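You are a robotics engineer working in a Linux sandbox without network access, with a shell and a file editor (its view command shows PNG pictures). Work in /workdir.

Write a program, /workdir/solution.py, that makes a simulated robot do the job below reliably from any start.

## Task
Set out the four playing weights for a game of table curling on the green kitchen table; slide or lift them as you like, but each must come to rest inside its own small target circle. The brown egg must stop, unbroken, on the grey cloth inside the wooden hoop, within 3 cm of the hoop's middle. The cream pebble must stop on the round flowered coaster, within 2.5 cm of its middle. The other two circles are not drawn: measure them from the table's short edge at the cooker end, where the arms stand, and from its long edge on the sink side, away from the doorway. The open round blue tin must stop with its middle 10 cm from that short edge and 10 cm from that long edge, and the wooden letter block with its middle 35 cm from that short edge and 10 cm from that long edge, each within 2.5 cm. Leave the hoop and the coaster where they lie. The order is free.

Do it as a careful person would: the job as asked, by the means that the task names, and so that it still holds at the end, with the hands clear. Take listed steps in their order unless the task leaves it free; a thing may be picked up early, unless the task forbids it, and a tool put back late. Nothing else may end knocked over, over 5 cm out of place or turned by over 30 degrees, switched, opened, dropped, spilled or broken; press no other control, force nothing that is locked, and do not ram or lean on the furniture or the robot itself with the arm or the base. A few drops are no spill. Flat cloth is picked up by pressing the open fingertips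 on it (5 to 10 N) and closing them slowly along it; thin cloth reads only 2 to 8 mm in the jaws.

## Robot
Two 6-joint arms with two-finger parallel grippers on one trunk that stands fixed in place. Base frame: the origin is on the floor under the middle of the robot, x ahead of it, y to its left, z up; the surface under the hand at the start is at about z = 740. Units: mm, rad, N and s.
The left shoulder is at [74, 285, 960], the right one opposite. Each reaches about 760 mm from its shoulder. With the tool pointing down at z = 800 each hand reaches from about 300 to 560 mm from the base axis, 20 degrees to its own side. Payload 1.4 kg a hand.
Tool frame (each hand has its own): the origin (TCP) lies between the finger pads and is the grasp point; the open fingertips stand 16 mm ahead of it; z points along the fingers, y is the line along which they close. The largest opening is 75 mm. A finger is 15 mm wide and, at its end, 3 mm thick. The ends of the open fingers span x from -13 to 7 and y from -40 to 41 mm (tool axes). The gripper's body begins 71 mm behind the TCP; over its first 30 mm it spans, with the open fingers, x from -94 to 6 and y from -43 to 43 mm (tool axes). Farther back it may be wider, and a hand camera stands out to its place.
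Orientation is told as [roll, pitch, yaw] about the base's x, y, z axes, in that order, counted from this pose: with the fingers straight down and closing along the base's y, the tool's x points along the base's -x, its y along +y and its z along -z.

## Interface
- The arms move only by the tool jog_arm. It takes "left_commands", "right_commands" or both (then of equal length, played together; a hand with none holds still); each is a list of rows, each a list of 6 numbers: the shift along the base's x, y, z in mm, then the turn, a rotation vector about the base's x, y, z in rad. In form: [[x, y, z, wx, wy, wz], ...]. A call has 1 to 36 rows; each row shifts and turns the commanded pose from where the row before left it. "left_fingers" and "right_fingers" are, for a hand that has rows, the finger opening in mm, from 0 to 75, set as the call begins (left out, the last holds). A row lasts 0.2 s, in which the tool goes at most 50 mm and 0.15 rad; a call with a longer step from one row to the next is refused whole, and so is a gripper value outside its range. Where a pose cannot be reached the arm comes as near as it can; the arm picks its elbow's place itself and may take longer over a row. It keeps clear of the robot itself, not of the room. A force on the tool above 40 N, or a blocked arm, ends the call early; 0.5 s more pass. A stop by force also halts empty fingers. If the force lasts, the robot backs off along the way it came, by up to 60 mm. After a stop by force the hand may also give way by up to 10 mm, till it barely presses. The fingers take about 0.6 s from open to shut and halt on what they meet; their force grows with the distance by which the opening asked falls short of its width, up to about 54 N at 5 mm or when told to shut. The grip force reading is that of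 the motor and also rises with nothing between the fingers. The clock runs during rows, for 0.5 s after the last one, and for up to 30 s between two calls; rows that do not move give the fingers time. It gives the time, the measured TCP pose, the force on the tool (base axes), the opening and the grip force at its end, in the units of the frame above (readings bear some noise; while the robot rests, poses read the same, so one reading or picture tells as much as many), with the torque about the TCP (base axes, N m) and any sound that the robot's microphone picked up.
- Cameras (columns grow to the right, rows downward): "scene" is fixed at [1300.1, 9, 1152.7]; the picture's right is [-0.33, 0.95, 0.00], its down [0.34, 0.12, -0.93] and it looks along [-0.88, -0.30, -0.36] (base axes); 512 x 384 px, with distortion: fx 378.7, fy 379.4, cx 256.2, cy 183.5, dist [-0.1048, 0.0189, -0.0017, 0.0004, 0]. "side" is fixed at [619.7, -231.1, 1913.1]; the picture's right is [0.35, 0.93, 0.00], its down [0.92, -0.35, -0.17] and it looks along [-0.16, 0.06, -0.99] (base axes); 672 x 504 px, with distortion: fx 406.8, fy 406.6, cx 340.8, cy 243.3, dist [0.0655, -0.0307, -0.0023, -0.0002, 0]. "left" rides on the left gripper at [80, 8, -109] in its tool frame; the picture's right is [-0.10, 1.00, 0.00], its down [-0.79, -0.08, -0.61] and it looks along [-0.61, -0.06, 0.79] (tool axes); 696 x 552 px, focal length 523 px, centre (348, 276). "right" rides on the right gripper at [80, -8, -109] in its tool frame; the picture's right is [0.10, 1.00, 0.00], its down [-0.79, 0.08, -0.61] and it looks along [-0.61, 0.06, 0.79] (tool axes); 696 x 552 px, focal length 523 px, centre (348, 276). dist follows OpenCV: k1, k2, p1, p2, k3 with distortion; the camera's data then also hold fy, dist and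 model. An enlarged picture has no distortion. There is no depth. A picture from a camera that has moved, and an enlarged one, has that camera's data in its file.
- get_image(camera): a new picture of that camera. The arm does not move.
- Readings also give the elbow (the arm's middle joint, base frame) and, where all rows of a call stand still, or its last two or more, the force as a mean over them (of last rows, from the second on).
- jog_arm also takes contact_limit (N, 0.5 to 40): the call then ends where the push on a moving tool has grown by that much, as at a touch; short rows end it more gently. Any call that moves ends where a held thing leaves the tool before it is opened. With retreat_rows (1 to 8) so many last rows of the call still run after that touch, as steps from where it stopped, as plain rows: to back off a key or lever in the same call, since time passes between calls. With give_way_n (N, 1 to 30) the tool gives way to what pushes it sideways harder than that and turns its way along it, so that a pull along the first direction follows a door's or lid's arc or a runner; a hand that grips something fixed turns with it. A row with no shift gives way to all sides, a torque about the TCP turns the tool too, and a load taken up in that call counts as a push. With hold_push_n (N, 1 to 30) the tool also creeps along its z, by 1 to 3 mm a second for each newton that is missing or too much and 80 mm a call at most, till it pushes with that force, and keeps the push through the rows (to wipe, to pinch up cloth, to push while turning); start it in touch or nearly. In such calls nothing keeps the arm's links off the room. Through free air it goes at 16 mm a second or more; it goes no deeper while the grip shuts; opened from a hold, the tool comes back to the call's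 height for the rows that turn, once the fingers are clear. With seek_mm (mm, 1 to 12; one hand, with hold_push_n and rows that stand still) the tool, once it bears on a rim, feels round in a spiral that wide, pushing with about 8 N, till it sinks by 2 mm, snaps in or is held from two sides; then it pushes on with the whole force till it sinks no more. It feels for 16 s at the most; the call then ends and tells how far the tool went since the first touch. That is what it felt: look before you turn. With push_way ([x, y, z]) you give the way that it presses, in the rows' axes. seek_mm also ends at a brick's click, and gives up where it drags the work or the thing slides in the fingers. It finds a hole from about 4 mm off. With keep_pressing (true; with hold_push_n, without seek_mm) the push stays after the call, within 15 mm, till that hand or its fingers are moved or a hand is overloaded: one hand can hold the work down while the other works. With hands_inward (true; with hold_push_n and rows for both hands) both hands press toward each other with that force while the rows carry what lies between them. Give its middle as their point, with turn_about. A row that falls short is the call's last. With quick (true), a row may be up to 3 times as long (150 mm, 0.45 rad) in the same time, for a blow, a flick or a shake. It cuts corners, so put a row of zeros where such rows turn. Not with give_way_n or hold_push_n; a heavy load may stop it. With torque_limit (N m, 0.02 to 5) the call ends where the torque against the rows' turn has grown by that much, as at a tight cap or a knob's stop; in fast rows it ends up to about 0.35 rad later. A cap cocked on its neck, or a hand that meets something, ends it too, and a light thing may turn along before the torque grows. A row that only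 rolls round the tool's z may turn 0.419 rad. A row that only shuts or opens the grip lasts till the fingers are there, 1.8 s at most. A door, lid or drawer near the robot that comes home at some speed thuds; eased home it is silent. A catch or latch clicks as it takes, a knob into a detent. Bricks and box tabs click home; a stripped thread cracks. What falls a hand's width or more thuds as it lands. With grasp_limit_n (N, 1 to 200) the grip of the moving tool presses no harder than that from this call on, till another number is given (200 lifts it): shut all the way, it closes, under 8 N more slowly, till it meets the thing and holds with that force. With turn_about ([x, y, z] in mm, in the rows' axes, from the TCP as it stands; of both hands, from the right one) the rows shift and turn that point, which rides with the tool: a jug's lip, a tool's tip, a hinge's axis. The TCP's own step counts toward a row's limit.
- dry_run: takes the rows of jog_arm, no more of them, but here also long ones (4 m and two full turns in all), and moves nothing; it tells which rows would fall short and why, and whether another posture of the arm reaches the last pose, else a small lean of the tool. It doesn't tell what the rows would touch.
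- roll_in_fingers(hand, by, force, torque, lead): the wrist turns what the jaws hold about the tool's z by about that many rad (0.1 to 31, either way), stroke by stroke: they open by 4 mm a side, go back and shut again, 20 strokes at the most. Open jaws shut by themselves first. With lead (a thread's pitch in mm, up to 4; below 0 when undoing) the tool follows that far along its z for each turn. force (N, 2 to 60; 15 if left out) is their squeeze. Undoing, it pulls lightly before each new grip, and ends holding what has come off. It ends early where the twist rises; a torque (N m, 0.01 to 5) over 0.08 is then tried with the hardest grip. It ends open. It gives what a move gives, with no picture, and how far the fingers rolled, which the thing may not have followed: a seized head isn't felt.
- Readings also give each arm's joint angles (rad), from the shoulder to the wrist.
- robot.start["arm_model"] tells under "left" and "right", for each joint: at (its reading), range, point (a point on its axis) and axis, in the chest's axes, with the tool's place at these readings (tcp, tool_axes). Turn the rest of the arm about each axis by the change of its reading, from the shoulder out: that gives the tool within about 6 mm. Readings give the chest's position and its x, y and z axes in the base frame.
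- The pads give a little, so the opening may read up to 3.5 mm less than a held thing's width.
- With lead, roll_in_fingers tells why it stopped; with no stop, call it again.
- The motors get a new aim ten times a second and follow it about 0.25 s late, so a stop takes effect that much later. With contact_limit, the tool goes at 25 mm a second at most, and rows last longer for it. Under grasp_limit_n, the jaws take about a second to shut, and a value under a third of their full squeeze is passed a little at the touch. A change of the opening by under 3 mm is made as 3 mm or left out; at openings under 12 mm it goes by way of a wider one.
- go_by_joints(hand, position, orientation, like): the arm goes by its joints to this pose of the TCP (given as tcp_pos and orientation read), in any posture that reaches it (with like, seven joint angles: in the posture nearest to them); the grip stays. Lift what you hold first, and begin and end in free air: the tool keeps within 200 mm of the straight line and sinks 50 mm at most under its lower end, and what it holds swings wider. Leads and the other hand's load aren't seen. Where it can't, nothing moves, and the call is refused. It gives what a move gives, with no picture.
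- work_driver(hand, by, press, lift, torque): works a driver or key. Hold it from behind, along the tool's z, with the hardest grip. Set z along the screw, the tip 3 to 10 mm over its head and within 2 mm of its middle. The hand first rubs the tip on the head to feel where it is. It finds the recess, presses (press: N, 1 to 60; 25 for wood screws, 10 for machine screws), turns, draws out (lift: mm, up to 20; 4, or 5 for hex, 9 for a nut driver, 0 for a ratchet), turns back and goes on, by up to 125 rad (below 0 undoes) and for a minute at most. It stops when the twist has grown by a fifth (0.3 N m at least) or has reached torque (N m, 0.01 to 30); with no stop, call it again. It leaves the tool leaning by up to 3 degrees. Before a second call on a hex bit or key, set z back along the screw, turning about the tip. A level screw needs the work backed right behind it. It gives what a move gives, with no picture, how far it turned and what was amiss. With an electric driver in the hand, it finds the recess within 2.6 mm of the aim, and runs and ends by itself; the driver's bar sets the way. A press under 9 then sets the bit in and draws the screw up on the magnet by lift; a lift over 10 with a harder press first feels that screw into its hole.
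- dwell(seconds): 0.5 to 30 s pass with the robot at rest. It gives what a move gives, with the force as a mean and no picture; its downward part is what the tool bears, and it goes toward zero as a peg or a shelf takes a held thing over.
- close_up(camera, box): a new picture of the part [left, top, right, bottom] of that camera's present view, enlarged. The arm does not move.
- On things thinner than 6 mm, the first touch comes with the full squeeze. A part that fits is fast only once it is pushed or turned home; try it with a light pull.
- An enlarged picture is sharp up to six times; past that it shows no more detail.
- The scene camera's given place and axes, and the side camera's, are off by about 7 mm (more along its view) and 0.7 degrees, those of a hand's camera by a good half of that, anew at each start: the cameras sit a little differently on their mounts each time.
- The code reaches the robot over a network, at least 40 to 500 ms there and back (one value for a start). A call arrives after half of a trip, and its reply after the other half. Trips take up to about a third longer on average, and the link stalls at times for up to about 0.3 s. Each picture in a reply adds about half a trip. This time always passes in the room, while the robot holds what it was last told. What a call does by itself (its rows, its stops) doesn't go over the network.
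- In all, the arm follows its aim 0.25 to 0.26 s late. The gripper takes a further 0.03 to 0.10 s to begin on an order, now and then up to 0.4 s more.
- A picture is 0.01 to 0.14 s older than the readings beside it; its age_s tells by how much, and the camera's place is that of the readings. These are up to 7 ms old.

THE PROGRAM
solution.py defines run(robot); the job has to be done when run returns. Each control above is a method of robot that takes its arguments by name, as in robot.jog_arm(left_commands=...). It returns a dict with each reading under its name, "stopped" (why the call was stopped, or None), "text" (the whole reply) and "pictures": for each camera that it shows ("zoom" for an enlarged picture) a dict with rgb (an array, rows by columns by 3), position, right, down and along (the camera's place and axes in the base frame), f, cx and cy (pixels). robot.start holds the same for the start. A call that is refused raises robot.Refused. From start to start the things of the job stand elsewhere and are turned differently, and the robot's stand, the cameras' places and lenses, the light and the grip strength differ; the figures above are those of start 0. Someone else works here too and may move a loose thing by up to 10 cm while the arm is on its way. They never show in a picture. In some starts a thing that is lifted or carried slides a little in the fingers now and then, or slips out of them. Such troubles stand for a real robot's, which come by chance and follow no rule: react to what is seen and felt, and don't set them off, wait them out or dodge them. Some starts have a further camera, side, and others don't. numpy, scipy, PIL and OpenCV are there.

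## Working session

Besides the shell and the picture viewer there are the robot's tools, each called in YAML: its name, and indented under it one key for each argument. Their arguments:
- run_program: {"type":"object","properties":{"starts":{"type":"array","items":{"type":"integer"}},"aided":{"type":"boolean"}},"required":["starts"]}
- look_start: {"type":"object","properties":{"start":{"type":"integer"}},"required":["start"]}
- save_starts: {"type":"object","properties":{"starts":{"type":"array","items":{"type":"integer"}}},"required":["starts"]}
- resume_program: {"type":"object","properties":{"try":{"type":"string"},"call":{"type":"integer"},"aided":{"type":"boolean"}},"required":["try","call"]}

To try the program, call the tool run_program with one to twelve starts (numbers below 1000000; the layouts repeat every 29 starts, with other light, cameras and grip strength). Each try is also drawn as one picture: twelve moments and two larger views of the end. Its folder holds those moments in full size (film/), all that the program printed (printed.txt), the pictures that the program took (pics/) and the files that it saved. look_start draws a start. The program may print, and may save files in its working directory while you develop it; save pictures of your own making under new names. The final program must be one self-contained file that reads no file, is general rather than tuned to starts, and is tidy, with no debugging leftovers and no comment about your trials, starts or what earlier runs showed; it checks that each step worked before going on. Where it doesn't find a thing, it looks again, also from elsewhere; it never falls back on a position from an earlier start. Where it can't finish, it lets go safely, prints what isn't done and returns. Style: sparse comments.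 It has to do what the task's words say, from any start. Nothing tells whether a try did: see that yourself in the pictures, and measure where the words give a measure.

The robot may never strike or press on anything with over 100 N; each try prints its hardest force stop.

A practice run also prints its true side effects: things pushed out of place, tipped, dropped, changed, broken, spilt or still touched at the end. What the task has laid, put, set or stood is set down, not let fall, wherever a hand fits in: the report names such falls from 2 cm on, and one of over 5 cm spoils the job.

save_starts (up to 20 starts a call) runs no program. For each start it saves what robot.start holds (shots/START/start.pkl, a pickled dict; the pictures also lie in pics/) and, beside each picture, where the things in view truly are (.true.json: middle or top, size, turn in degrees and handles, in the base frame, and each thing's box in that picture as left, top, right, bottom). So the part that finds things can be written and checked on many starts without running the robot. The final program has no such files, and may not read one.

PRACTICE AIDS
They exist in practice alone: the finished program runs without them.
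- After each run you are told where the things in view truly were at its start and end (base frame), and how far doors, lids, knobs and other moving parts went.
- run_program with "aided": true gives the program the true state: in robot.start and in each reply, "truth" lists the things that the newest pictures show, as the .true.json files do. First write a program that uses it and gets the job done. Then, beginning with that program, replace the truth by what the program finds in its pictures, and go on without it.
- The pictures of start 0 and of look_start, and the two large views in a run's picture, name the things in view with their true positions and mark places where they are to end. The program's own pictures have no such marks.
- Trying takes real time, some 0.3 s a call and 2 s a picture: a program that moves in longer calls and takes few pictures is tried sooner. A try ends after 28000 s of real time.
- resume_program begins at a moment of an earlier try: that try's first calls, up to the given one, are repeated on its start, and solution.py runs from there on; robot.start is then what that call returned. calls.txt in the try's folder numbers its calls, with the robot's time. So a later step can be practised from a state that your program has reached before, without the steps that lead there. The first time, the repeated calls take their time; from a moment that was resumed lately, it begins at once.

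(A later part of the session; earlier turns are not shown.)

```bash
cd /workdir && sed -n 1,520p solution.py
```

```text
"""Sets out the four weights for table curling.

The pattern of the tablecloth serves as a map: every hand picture is fitted to it, which
tells where the hand truly is. Things are found by their colours and outlines.
"""
import copy

import cv2
import numpy as np
from scipy import ndimage
from scipy.optimize import least_squares
from scipy.spatial.transform import Rotation, Slerp

TABLE_Z = 740.0
OPEN = 75.0
SIDE = {"left": 1, "right": -1}
UP = np.array([0.0, 0.0, 1.0])


# ---------------------------------------------------------------- geometry and kinematics

SHOULDER_OUT, UPPER_ARM, FOREARM, ELBOW_BEND, WRIST = 20.0, 264.0, 252.2, 0.2402, 74.0
WRIST_TO_TCP = np.array([44.0, 0.0, 166.3])
LEAST_CROOK = 0.24
JOINT_MIN = np.array([-2.4, -1.53, ELBOW_BEND + LEAST_CROOK + 0.03, -1.53, -1.53, -2.05])
JOINT_MAX = np.array([2.4, 2.05, 3.05, 1.53, 1.53, 2.05])


def norm(v):
    return np.linalg.norm(v, axis=-1)


def wrap(angle, period=2 * np.pi):
    return (angle + period / 2) % period - period / 2


def polar(angle, radius=1.0):
    return np.stack([radius * np.cos(angle), radius * np.sin(angle)], -1)


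def bearing(v):
    return np.arctan2(v[..., 1], v[..., 0])


def lifted(xy, z):
    xy = np.asarray(xy, float)
    return np.concatenate([xy, np.broadcast_to(z, xy.shape[:-1])[..., None]], -1)


def turn(vector):
    return Rotation.from_rotvec(vector).as_matrix()


def turn_vector(matrix):
    return Rotation.from_matrix(matrix).as_rotvec()


def about(axis, angle):
    angle = np.asarray(angle, float)
    return turn(angle.reshape(-1, 1) * np.eye(3)[axis]).reshape(angle.shape + (3, 3))


def tool_axes(yaw, lean=0.0):
    """Fingers down, closing level across `yaw`, their tips leaning out toward `yaw`."""
    return about(2, yaw) @ about(1, np.pi - np.asarray(lean))


def heading(axes):
    return bearing(axes[:, 1]) - np.pi / 2


def skeleton(base, q):
    """The places of the shoulder, the elbow and the two wrist joints."""
    swing, upper, bend, pitch = np.moveaxis(q, -1, 0)[:4]
    links = [(SHOULDER_OUT, np.pi / 2), (UPPER_ARM, upper), (FOREARM, upper + bend - ELBOW_BEND),
             (WRIST, upper + bend + pitch)]
    return base + np.cumsum([lifted(polar(swing, length * np.sin(a)), length * np.cos(a)) for length, a in links], 0)


def forward(base, q):
    swing, upper, bend, pitch, yaw, roll = np.moveaxis(q, -1, 0)
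    axes = about(2, swing) @ about(1, upper + bend + pitch) @ about(0, yaw) @ about(2, roll)
    return skeleton(base, q)[-1] + axes @ WRIST_TO_TCP, axes


def jacobian(base, q):
    tcp, axes = forward(base, q)
    moved, turned = forward(base, q + 1e-4 * np.eye(6))
    return np.vstack([(moved - tcp).T, turn_vector(turned @ axes.T).T]) / 1e-4


def inverse(base, tcp, axes):
    """Joint angles for these poses; the elbow stays a little crooked even where they lie too far."""
    wrist = tcp - axes @ WRIST_TO_TCP - base
    swing = bearing(wrist)
    m = about(2, -swing) @ axes
    hang = np.arctan2(m[..., 0, 2], m[..., 2, 2]) % (2 * np.pi)
    out = norm(wrist[..., :2]) - SHOULDER_OUT - WRIST * np.sin(hang)
    high = wrist[..., 2] - WRIST * np.cos(hang)
    cosine = (out**2 + high**2 - UPPER_ARM**2 - FOREARM**2) / (2 * UPPER_ARM * FOREARM)
    elbow = np.arccos(np.clip(cosine, -1, np.cos(LEAST_CROOK)))
    upper = np.arctan2(out, high) - np.arctan2(FOREARM * np.sin(elbow), UPPER_ARM + FOREARM * np.cos(elbow))
    bend = elbow + ELBOW_BEND
    yaw = -np.arcsin(np.clip(m[..., 1, 2], -1, 1))
    return np.stack([swing, upper, bend, hang - upper - bend, yaw, np.arctan2(m[..., 1, 0], m[..., 1, 1])], -1)


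def joint_room(q):
    return np.minimum(q - JOINT_MIN, JOINT_MAX - q).min(-1)


# ---------------------------------------------------------------- pictures

FINGER_FACE_X = 7.0
FINGER_Z = np.array([-71.0, -55.0, -15.0, 12.1])
FINGER_THICK = np.array([24.0, 22.9, 6.3, 1.6])
FINGER_BACK_X = np.array([-90.0, -62.0, -24.0, -13.0])


def blur(image, sigma):
    return cv2.GaussianBlur(image, (0, 0), sigma)


def disc(radius):
    size = 2 * int(round(radius)) + 1
    return cv2.getStructuringElement(cv2.MORPH_ELLIPSE, (size, size))


def ramp(value, low, high):
    return np.clip((value - low) / (high - low), 0, 1)


def through(matrix, points):
    """Applies a homography to 2D points."""
    out = points @ matrix[:, :2].T + matrix[:, 2]
    return out[..., :2] / out[..., 2:]


def lens_of(picture):
    fy = picture.get("fy", picture["f"])
    return np.array([[picture["f"], 0, picture["cx"] - 0.5], [0, fy, picture["cy"] - 0.5], [0, 0, 1]])


def axes_of(picture):
    return Rotation.from_matrix([picture["right"], picture["down"], picture["along"]]).as_matrix()


class Grid:
    """A raster on the table's plane; columns run along x, rows along y."""

    def __init__(self, low, high, step):
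        self.low, self.step = np.asarray(low, float), step
        self.size = tuple(int(n) for n in (np.asarray(high) - self.low) // step + 1)
        self.matrix = np.array([[step, 0, self.low[0]], [0, step, self.low[1]], [0, 0, 1]])
        self.xy = self.low + step * np.stack(np.meshgrid(*map(np.arange, self.size)), -1)


class View:
    """A picture without distortion, with its camera's place and colour layers."""

    def __init__(self, rgb, lens, place, axes, free=None):
        self.rgb, self.lens, self.place, self.axes = rgb, lens, np.array(place, float), axes
        self.free = np.ones(rgb.shape[:2], np.uint8) if free is None else free
        self.cache = {}
        self.smooth = blur(rgb.astype(np.float32), 0.8)
        red, green, blue = cv2.split(np.log(self.smooth + 12))
        self.light = 0.6 * blue + 0.4 * green
        warm, pale = red - green, blue - green
        likely = (self.free > 0) & (warm < 0.12) & (warm > -0.2) & (pale < -0.3) & (green > 4.6)
        if likely.sum() > 500:
            self.warm, self.pale = warm - np.median(warm[likely]), pale - np.median(pale[likely])
            self.bright = green - np.median(green[likely])
        else:
            self.warm, self.pale, self.bright = warm, pale + 0.6, green - 5.3
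        self.blue = blue - red
        self.green = ramp(self.warm, 0.09, 0.05) * ramp(pale, -0.16, -0.26) * ramp(self.bright, -1.2, -0.9)
        self.green *= np.maximum(ramp(self.pale, 0.26, 0.18), ramp(self.warm, -0.0, -0.03))

    def plane(self, z=TABLE_Z):
        """The homography from a level plane to the picture."""
        return self.lens @ self.axes @ np.column_stack([[1, 0, 0], [0, 1, 0], z * UP - self.place])

    def project(self, points):
        seen = (points - self.place) @ (self.lens @ self.axes).T
        return np.where(seen[..., 2:] > 1, seen[..., :2] / np.maximum(seen[..., 2:], 1), -1e3)

    def sample(self, layer, points):
        """The layer's values at 3D points, and whether they are in free view."""
        pixels = self.project(points).astype(np.float32).reshape(-1, points.shape[-2], 2)
        values = cv2.remap(layer, pixels, None, cv2.INTER_LINEAR, borderMode=cv2.BORDER_REPLICATE)
        seen = cv2.remap(self.free, pixels, None, cv2.INTER_NEAREST) > 0
        return values.reshape(points.shape[:-1] + layer.shape[2:]), seen.reshape(points.shape[:-1])

    def flatten(self, layer, grid, z=TABLE_Z):
        """The layer as seen from above on a level plane, and where it is in free view."""
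        matrix = self.plane(z) @ grid.matrix
        values = cv2.warpPerspective(layer, matrix, grid.size, flags=cv2.INTER_LINEAR | cv2.WARP_INVERSE_MAP)
        seen = cv2.warpPerspective(self.free, matrix, grid.size, flags=cv2.INTER_NEAREST | cv2.WARP_INVERSE_MAP)
        ahead = (grid.xy - self.place[:2]) @ self.axes[2, :2] + (z - self.place[2]) * self.axes[2, 2] > 0
        return values, (seen > 0) & ahead

    def coarseness(self, xy):
        """Millimetres of table to a pixel, along the line of sight."""
        ray = lifted(xy, TABLE_Z) - self.place
        return norm(ray) * np.maximum(ray @ self.axes[2], 1) / (self.lens[0, 0] * (self.place[2] - TABLE_Z))

    def cover(self, points, margin):
        """A mask of the picture that hides the hull of these 3D points."""
        mask = np.zeros_like(self.free)
        pixels = self.project(points)
        pixels = pixels[pixels[:, 0] != -1e3].clip(-2e4, 2e4).astype(np.int32)
        if len(pixels) > 2:
            hull = cv2.convexHull(pixels)
            cv2.fillConvexPoly(mask, hull, 1)
            cv2.polylines(mask, [hull], True, 1, 2 * margin + 1)
        return mask

    def without(self, bodies, margin=4):
        """This view with the hulls of some sets of points masked."""
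        view = copy.copy(self)
        for points in bodies:
            view.free = view.free & ~self.cover(points, margin)
        return view

    def mask_balls(self, balls):
        for ball in balls:
            depth = (ball[:3] - self.place) @ self.axes[2]
            if depth > ball[3]:
                middle = self.project(ball[:3]).astype(int).tolist()
                cv2.circle(self.free, middle, int(ball[3] * self.lens[0, 0] / depth), 0, -1)


class SceneCamera:
    """The fixed camera; enlarged pictures of the part that matters are laid into its view."""

    def __init__(self, robot):
        self.robot, picture = robot, robot.start["pictures"]["scene"]
        self.place, self.axes = np.array(picture["position"], float), axes_of(picture)
        self.lens, self.distortion = lens_of(picture), np.array(picture.get("dist", np.zeros(5)), float)
        self.size = np.array(picture["rgb"].shape[1::-1])

    def pixels(self, points):
        """Where points appear in the raw picture, and whether they lie within it."""
        rays = (points - self.place) @ self.axes.T
        rays[:, 2] = np.maximum(rays[:, 2], 0.8 * norm(rays[:, :2]))
        pixels = cv2.projectPoints(rays, np.zeros(3), np.zeros(3), self.lens, self.distortion)[0][:, 0]
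        return pixels.clip(0, self.size - 1).astype(int), ((pixels >= 0) & (pixels < self.size)).all(1)

    def green_points(self):
        """Points at table height that look like the cloth."""
        points = lifted(Grid((150, -800), (1100, 800), 10).xy.reshape(-1, 2), TABLE_Z)
        pixels, within = self.pixels(points)
        rgb = self.robot.get_image(camera="scene")["pictures"]["scene"]["rgb"]
        red, green, blue = rgb[pixels[:, 1], pixels[:, 0]].T
        return points[within & (green > 0.93 * red) & (blue < 0.78 * green) & (green > 60)]

    def view(self, points, scale=2.5):
        lens = np.array([[scale, 0, (scale - 1) / 2], [0, scale, (scale - 1) / 2], [0, 0, 1]]) @ self.lens
        size = tuple(int(n * scale) for n in self.size)
        source = cv2.initUndistortRectifyMap(self.lens, self.distortion, None, lens, size, cv2.CV_32FC2)[0]
        whole = self.robot.get_image(camera="scene")["pictures"]["scene"]["rgb"]
        rgb = cv2.remap(whole, source, None, cv2.INTER_LINEAR)
        free = cv2.remap(np.ones(whole.shape[:2], np.uint8), source, None, cv2.INTER_NEAREST)
        low, high = np.percentile(self.pixels(np.vstack([points, points + 50 * UP]))[0], [0.3, 99.7], axis=0)
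        tile = np.array([208, 156])
        counts = np.ceil((high - low) / tile).clip(1).astype(int)
        first = ((low + high - counts * tile) / 2).astype(int)
        for index in np.ndindex(*counts):
            corner = (first + tile * index).clip(0, self.size - tile)
            zoom = self.robot.close_up(camera="scene", box=np.r_[corner, corner + tile].tolist())["pictures"]["zoom"]
            inlay = lens @ np.linalg.inv(lens_of(zoom))
            cv2.warpAffine(zoom["rgb"], inlay[:2], size, rgb, borderMode=cv2.BORDER_TRANSPARENT)
        return View(rgb, lens, self.place, self.axes, free)


def fit_mount(pictures, place, axes):
    """The hand camera's true place in the tool frame, from the outline of the shut fingers."""
    brightest = np.max([picture["rgb"][..., 1] for picture in pictures], axis=0).astype(np.float32)
    level = (np.median(brightest[300:420, 320:380]) + np.median(brightest[150:200, 280:420])) / 2
    labels, _ = ndimage.label(brightest[:440] < level)
    fingers = labels == np.bincount(labels[330:400, 310:390].ravel(), minlength=2)[1:].argmax() + 1
    top = fingers.any(1).argmax()
    if not 160 < top < 265:
        return place
    rows = np.arange(top + 6, top + 170, 4)
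    left, right = fingers[rows].argmax(1), fingers.shape[1] - fingers[rows, ::-1].argmax(1)
    pixels = np.vstack([[fingers[top].nonzero()[0].mean(), top - 0.5],
                        np.column_stack([left - 0.5, rows]), np.column_stack([right - 0.5, rows])])
    rays = lifted(pixels, 1) @ np.linalg.inv(lens_of(pictures[0])).T @ axes

    def misfit(eye):
        _, y, z = (eye + rays * (FINGER_FACE_X - eye[0]) / rays[:, :1]).T
        sides = np.abs(y[1:]) - np.interp(z[1:], FINGER_Z, FINGER_THICK)
        return np.r_[np.r_[sides, 3 * (z[0] - FINGER_Z[-1])] * place[0] / eye[0], (eye - place) / 25]

    fit = least_squares(misfit, place, bounds=(place - 30, place + 30), loss="soft_l1", f_scale=0.2)
    return fit.x if np.median(np.abs(fit.fun)) < 0.4 else place


# ---------------------------------------------------------------- matching the cloth's pattern

def pattern(view, grid, fine, usable=None):
    """The cloth's pattern in a view, seen from above, and where it is known."""
    light, seen = view.flatten(view.light, grid)
    green = (view.flatten(view.green, grid)[0] > 0.5) & seen
    green = cv2.morphologyEx(green.astype(np.uint8), cv2.MORPH_OPEN, disc(4 / grid.step))
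    if usable is None:
        usable = cv2.distanceTransform(1 - green, cv2.DIST_L2, 3) * grid.step < 35
    known = (seen & usable & (view.coarseness(grid.xy) < 7)).astype(np.float32)
    sharp, broad = (blur(light * known, s / grid.step) / (blur(known, s / grid.step) + 1e-6) for s in (fine, 6 * fine))
    return np.clip(sharp - broad, -0.25, 0.25) * known, known


def match(first, second, grid, half, reach):
    """Pairs of table points at which two patterns look alike."""
    half, reach = int(half / grid.step), int(reach / grid.step)
    (own, own_known), (other, other_known) = first, second
    other, other_known = np.pad(other, reach), np.pad(other_known, reach)
    shared = cv2.blur(own_known * second[1], (2 * half + 1,) * 2, borderType=cv2.BORDER_CONSTANT)
    power = cv2.blur(own * own, (2 * half + 1,) * 2)
    spots = np.argwhere(((shared > 0.5) & (power > 0.045**2))[half:-half:half * 2 // 3, half:-half:half * 2 // 3])
    pairs = []
    for row, column in spots * (half * 2 // 3):
        patch = np.s_[row:row + 2 * half + 1, column:column + 2 * half + 1]
        window = np.s_[row:row + 2 * (half + reach) + 1, column:column + 2 * (half + reach) + 1]
        product, a, b = (cv2.matchTemplate(big, small, cv2.TM_CCORR) for big, small in (
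            (other[window], own[patch]), (other[window]**2, own_known[patch]), (other_known[window], own[patch]**2)))
        floor = 0.03**2 * own[patch].size
        score = product / np.sqrt(np.maximum(a, floor) * np.maximum(b, floor))
        _, best, _, (i, j) = cv2.minMaxLoc(score)
        if best > 0.55 and 0 < min(i, j) and max(i, j) < 2 * reach:
            before = np.array([score[j, i - 1], score[j - 1, i]])
            after = np.array([score[j, i + 1], score[j + 1, i]])
            shift = np.array([i, j]) - reach + 0.5 * (after - before) / (2 * best - before - after + 1e-9)
            spot = grid.xy[row + half, column + half]
            pairs.append([spot, spot + shift * grid.step])
    return np.array(pairs).reshape(-1, 2, 2)


def agreeing(pairs, tolerance, least):
    """The pairs that fit one mild homography, or none if they are too few."""
    if len(pairs) >= least:
        matrix, inliers = cv2.findHomography(pairs[:, 0].copy(), pairs[:, 1].copy(), cv2.RANSAC, tolerance)
        if matrix is not None and inliers.sum() >= max(least, 0.35 * len(pairs)):
            return pairs[inliers[:, 0] > 0]
    return pairs[:0]


def adjust(pose_views, start, links):
    """Finds the camera errors (in standard deviations) at which all matched points meet.

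    A link is (view, other view or None for the map, pairs of table points).
    """
    pose_views(start)
    frozen = [(through(a.plane(), pairs[:, 0]), b and np.linalg.inv(b.plane())) for a, b, pairs in links]

    def misses(errors):
        pose_views(errors)
        out = []
        for (a, b, pairs), (pixels, back) in zip(links, frozen):
            matrix = np.linalg.inv(a.plane())
            out.append(through(back @ b.plane() @ matrix if b else matrix, pixels) - pairs[:, 1])
        return np.vstack(out)

    errors = start
    for scale in (30, 15, 8, 4, 2, 1, 1):
        miss = misses(errors)
        weight = np.repeat(1 / np.sqrt(1 + (norm(miss) / scale)**2), 2) / 1.5
        slope = np.stack([(misses(errors + step) - miss).ravel() / 1e-3 for step in 1e-3 * np.eye(len(errors))], 1)
        slope *= weight[:, None]
        errors = errors - np.linalg.solve(slope.T @ slope + np.eye(len(errors)),
                                          slope.T @ (weight * miss.ravel()) + errors)
    return errors, norm(misses(errors))


# ---------------------------------------------------------------- the arms

JOINT_SPREAD = np.radians([0.7, 0.7, 0.9, 3.0, 3.0, 3.0])
MAP_SPREAD = np.array([8.0, 8.0, 1.0])
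LOCAL_SPREAD = np.r_[np.full(3, 1.5), np.full(3, 0.005)]
SIGHT_SPREAD = np.r_[np.full(3, 0.7), np.full(3, 0.003)]
FRICTION_LAG = np.array([3, 10, 6, 4, 4, 4]) / 1000
JOINT_GIVE = 9.81e-3 / np.array([80, 80, 80, 10, 10, 10])
FINGER_BALLS = np.array([(-9, 1.5, 12, 4), (3, 1.5, 12, 4), (-18, 2, -15, 6), (1, 2, -15, 6),
                         (-34, 7, -35, 9), (-2, 7, -35, 9), (-50, 11, -55, 12), (-5, 11, -55, 12)])
BODY_BALLS = np.array([(80, 0, -109, 17), (40, 0, -125, 17), (-74, 30, -90, 22), (-74, -30, -90, 22),
                       (-14, 42, -85, 20), (-14, -42, -85, 20), (-44, 0, -150, 45)])


def hand_balls(width):
    """The hand as balls in the tool frame: x, y, z and radius."""
    finger = FINGER_BALLS + [0, width / 2, 0, 0]
    return np.vstack([BODY_BALLS, finger, finger * [1, -1, 1, 1]])


class Calibration:
    """Learns how far a hand truly lies from its readings, as a Gaussian process over postures.

    A posture is the six joint angles and the load in kg; an error is a shift and a turn.
    """

    def __init__(self, base):
        self.base, self.postures, self.errors = base, np.empty((0, 7)), np.empty(0)
        self.joint_offsets, self.map_shift = np.zeros(6), np.zeros(3)

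    def causes(self, postures):
        """Errors made by joint offsets, sag, small shifts and (last four) the map's own place and scale."""
        rows = []
        for *q, load in postures:
            tcp, axes = forward(self.base, np.array(q))
            slope = jacobian(self.base, np.array(q))
            shifts = np.column_stack([1.5 * axes, 1.5 * np.eye(3), np.diag(MAP_SPREAD), (tcp - [400, 0, 650]) / 150])
            sag = slope * slope[2] * load * 4e-5
            rows.append(np.hstack([slope * JOINT_SPREAD, sag, np.vstack([shifts, 0 * shifts])]))
        return np.vstack(rows)

    @staticmethod
    def local(first, second):
        gap = norm((np.array(first)[:, None] - np.array(second)) / [0.5, 0.5, 0.5, 0.5, 0.5, 1.0, 0.3])
        return np.kron(np.exp(-0.5 * gap**2), np.diag(LOCAL_SPREAD**2))

    def covariance(self, postures, causes):
        return causes @ causes.T + self.local(postures, postures) + np.diag(np.tile(SIGHT_SPREAD**2, len(postures)))

    def learn(self, posture, error):
        self.postures, self.errors = np.vstack([self.postures, posture]), np.r_[self.errors, error]
        self.known_causes = self.causes(self.postures)
        self.precision = np.linalg.inv(self.covariance(self.postures, self.known_causes))
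        strengths = self.known_causes.T @ self.precision @ self.errors
        self.joint_offsets, self.map_shift = JOINT_SPREAD * strengths[:6], MAP_SPREAD * strengths[-4:-1]

    def expect(self, posture):
        """The likely error at a posture, and a square root of its covariance."""
        causes = self.causes([posture])
        mean, doubt = np.zeros(6), self.covariance([posture], causes) + np.diag(LOCAL_SPREAD**2)
        if len(self.postures):
            link = causes @ self.known_causes.T + self.local([posture], self.postures)
            mean = link @ self.precision @ self.errors
            doubt -= link @ self.precision @ link.T
        return mean, np.linalg.cholesky(doubt)


class Arm:
    """One arm. `tcp` and `axes` are its readings; its moves are given in true places."""

    def __init__(self, robot, side):
        self.robot, self.side, self.load = robot, side, 0.0
        self.base = np.array([60.0, 300.0 * SIDE[side], 960.0])
        self.calibration = Calibration(self.base)
        self.lead, self.strain = np.zeros(6), np.zeros(3)
        self.note(robot.start)
        picture = robot.start["pictures"][side]
        self.eye_axes = axes_of(picture) @ self.axes
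        self.eye = self.stated_eye = (picture["position"] - self.tcp) @ self.axes

    def note(self, reply):
        self.tcp = np.array(reply[f"{self.side}_tcp_pos"], float)
        self.axes = Rotation.from_euler("xyz", reply[f"{self.side}_orientation"]).as_matrix() @ tool_axes(0.0)
        self.width = reply[f"{self.side}_grip_width"]
        self.blocked = bool(reply.get("stopped")) or reply[f"{self.side}_ft_force"][2] > 8

    def joints(self):
        return inverse(self.base, self.tcp, self.axes)

    def joints_for(self, tcp, axes):
        return inverse(self.base, tcp - self.calibration.map_shift, axes) - self.calibration.joint_offsets

    def pose(self):
        error = self.calibration.expect(np.r_[self.joints(), self.load])[0]
        return self.tcp + error[:3], turn(error[3:]) @ self.axes

    def readings_for(self, tcp, axes):
        error = self.calibration.expect(np.r_[self.joints_for(tcp, axes), self.load])[0]
        return tcp - error[:3], turn(-error[3:]) @ axes

    def balls(self, tcp, axes):
        """The arm's bulk at a pose, as balls in the room."""
        hand, joints = hand_balls(self.width), skeleton(self.base, self.joints_for(tcp, axes))
        links = np.linspace(joints[:-1], joints[1:], 7).reshape(-1, 3)
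        return np.vstack([lifted(links, 58), lifted(tcp + hand[:, :3] @ axes.T, hand[:, 3] + 12)])

    def shoot(self):
        """A hand picture with the arm's state at that moment."""
        picture = self.robot.get_image(camera=self.side)["pictures"][self.side]
        self.axes = axes_of(picture).T @ self.eye_axes
        self.tcp = picture["position"] - self.axes @ self.stated_eye
        return picture, copy.copy(self)

    def jog(self, rows, fingers=None, **options):
        """Plays rows; tells whether they all ran."""
        if fingers is not None:
            options[f"{self.side}_fingers"] = fingers
        parts = np.maximum(norm(rows[:, :3]) // 49, norm(rows[:, 3:]) // 0.148).astype(int) + 1
        rows = np.repeat(rows / parts[:, None], parts, axis=0)
        for first in range(0, len(rows), 36):
            reply = self.robot.jog_arm(**{f"{self.side}_commands": rows[first:first + 36].tolist()}, **options)
            self.note(reply)
            if reply["stopped"] or "out of reach" in reply["text"]:
                return False
        return True

    def set_fingers(self, width, squeeze=20.0):
        self.jog(np.zeros((2, 6)), width, grasp_limit_n=squeeze)
        return self.width

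    def follow(self, readings, pace, fingers=None):
        """Passes smoothly through poses given as readings, at up to `pace` mm a row.

        Each joint's command leads by as much as friction holds it back.
        """
        tcp, axes = map(np.array, zip((self.tcp, self.axes), *readings))

        def steps(tcp, axes):
            return np.hstack([np.diff(tcp, axis=0), turn_vector(axes[1:] @ axes[:-1].swapaxes(1, 2))])

        shift, spin = np.split(steps(tcp, axes), 2, axis=1)
        swing = np.abs(np.diff(inverse(self.base, tcp, axes), axis=0)).max(1)
        spin = np.maximum(norm(spin), swing / 2) + 1e-4
        clock = np.r_[0, np.maximum(norm(shift) / pace, spin / min(0.14, pace / 200)).cumsum()]
        t = np.linspace(0, 1, int(1.3 * clock[-1]) + 2)
```

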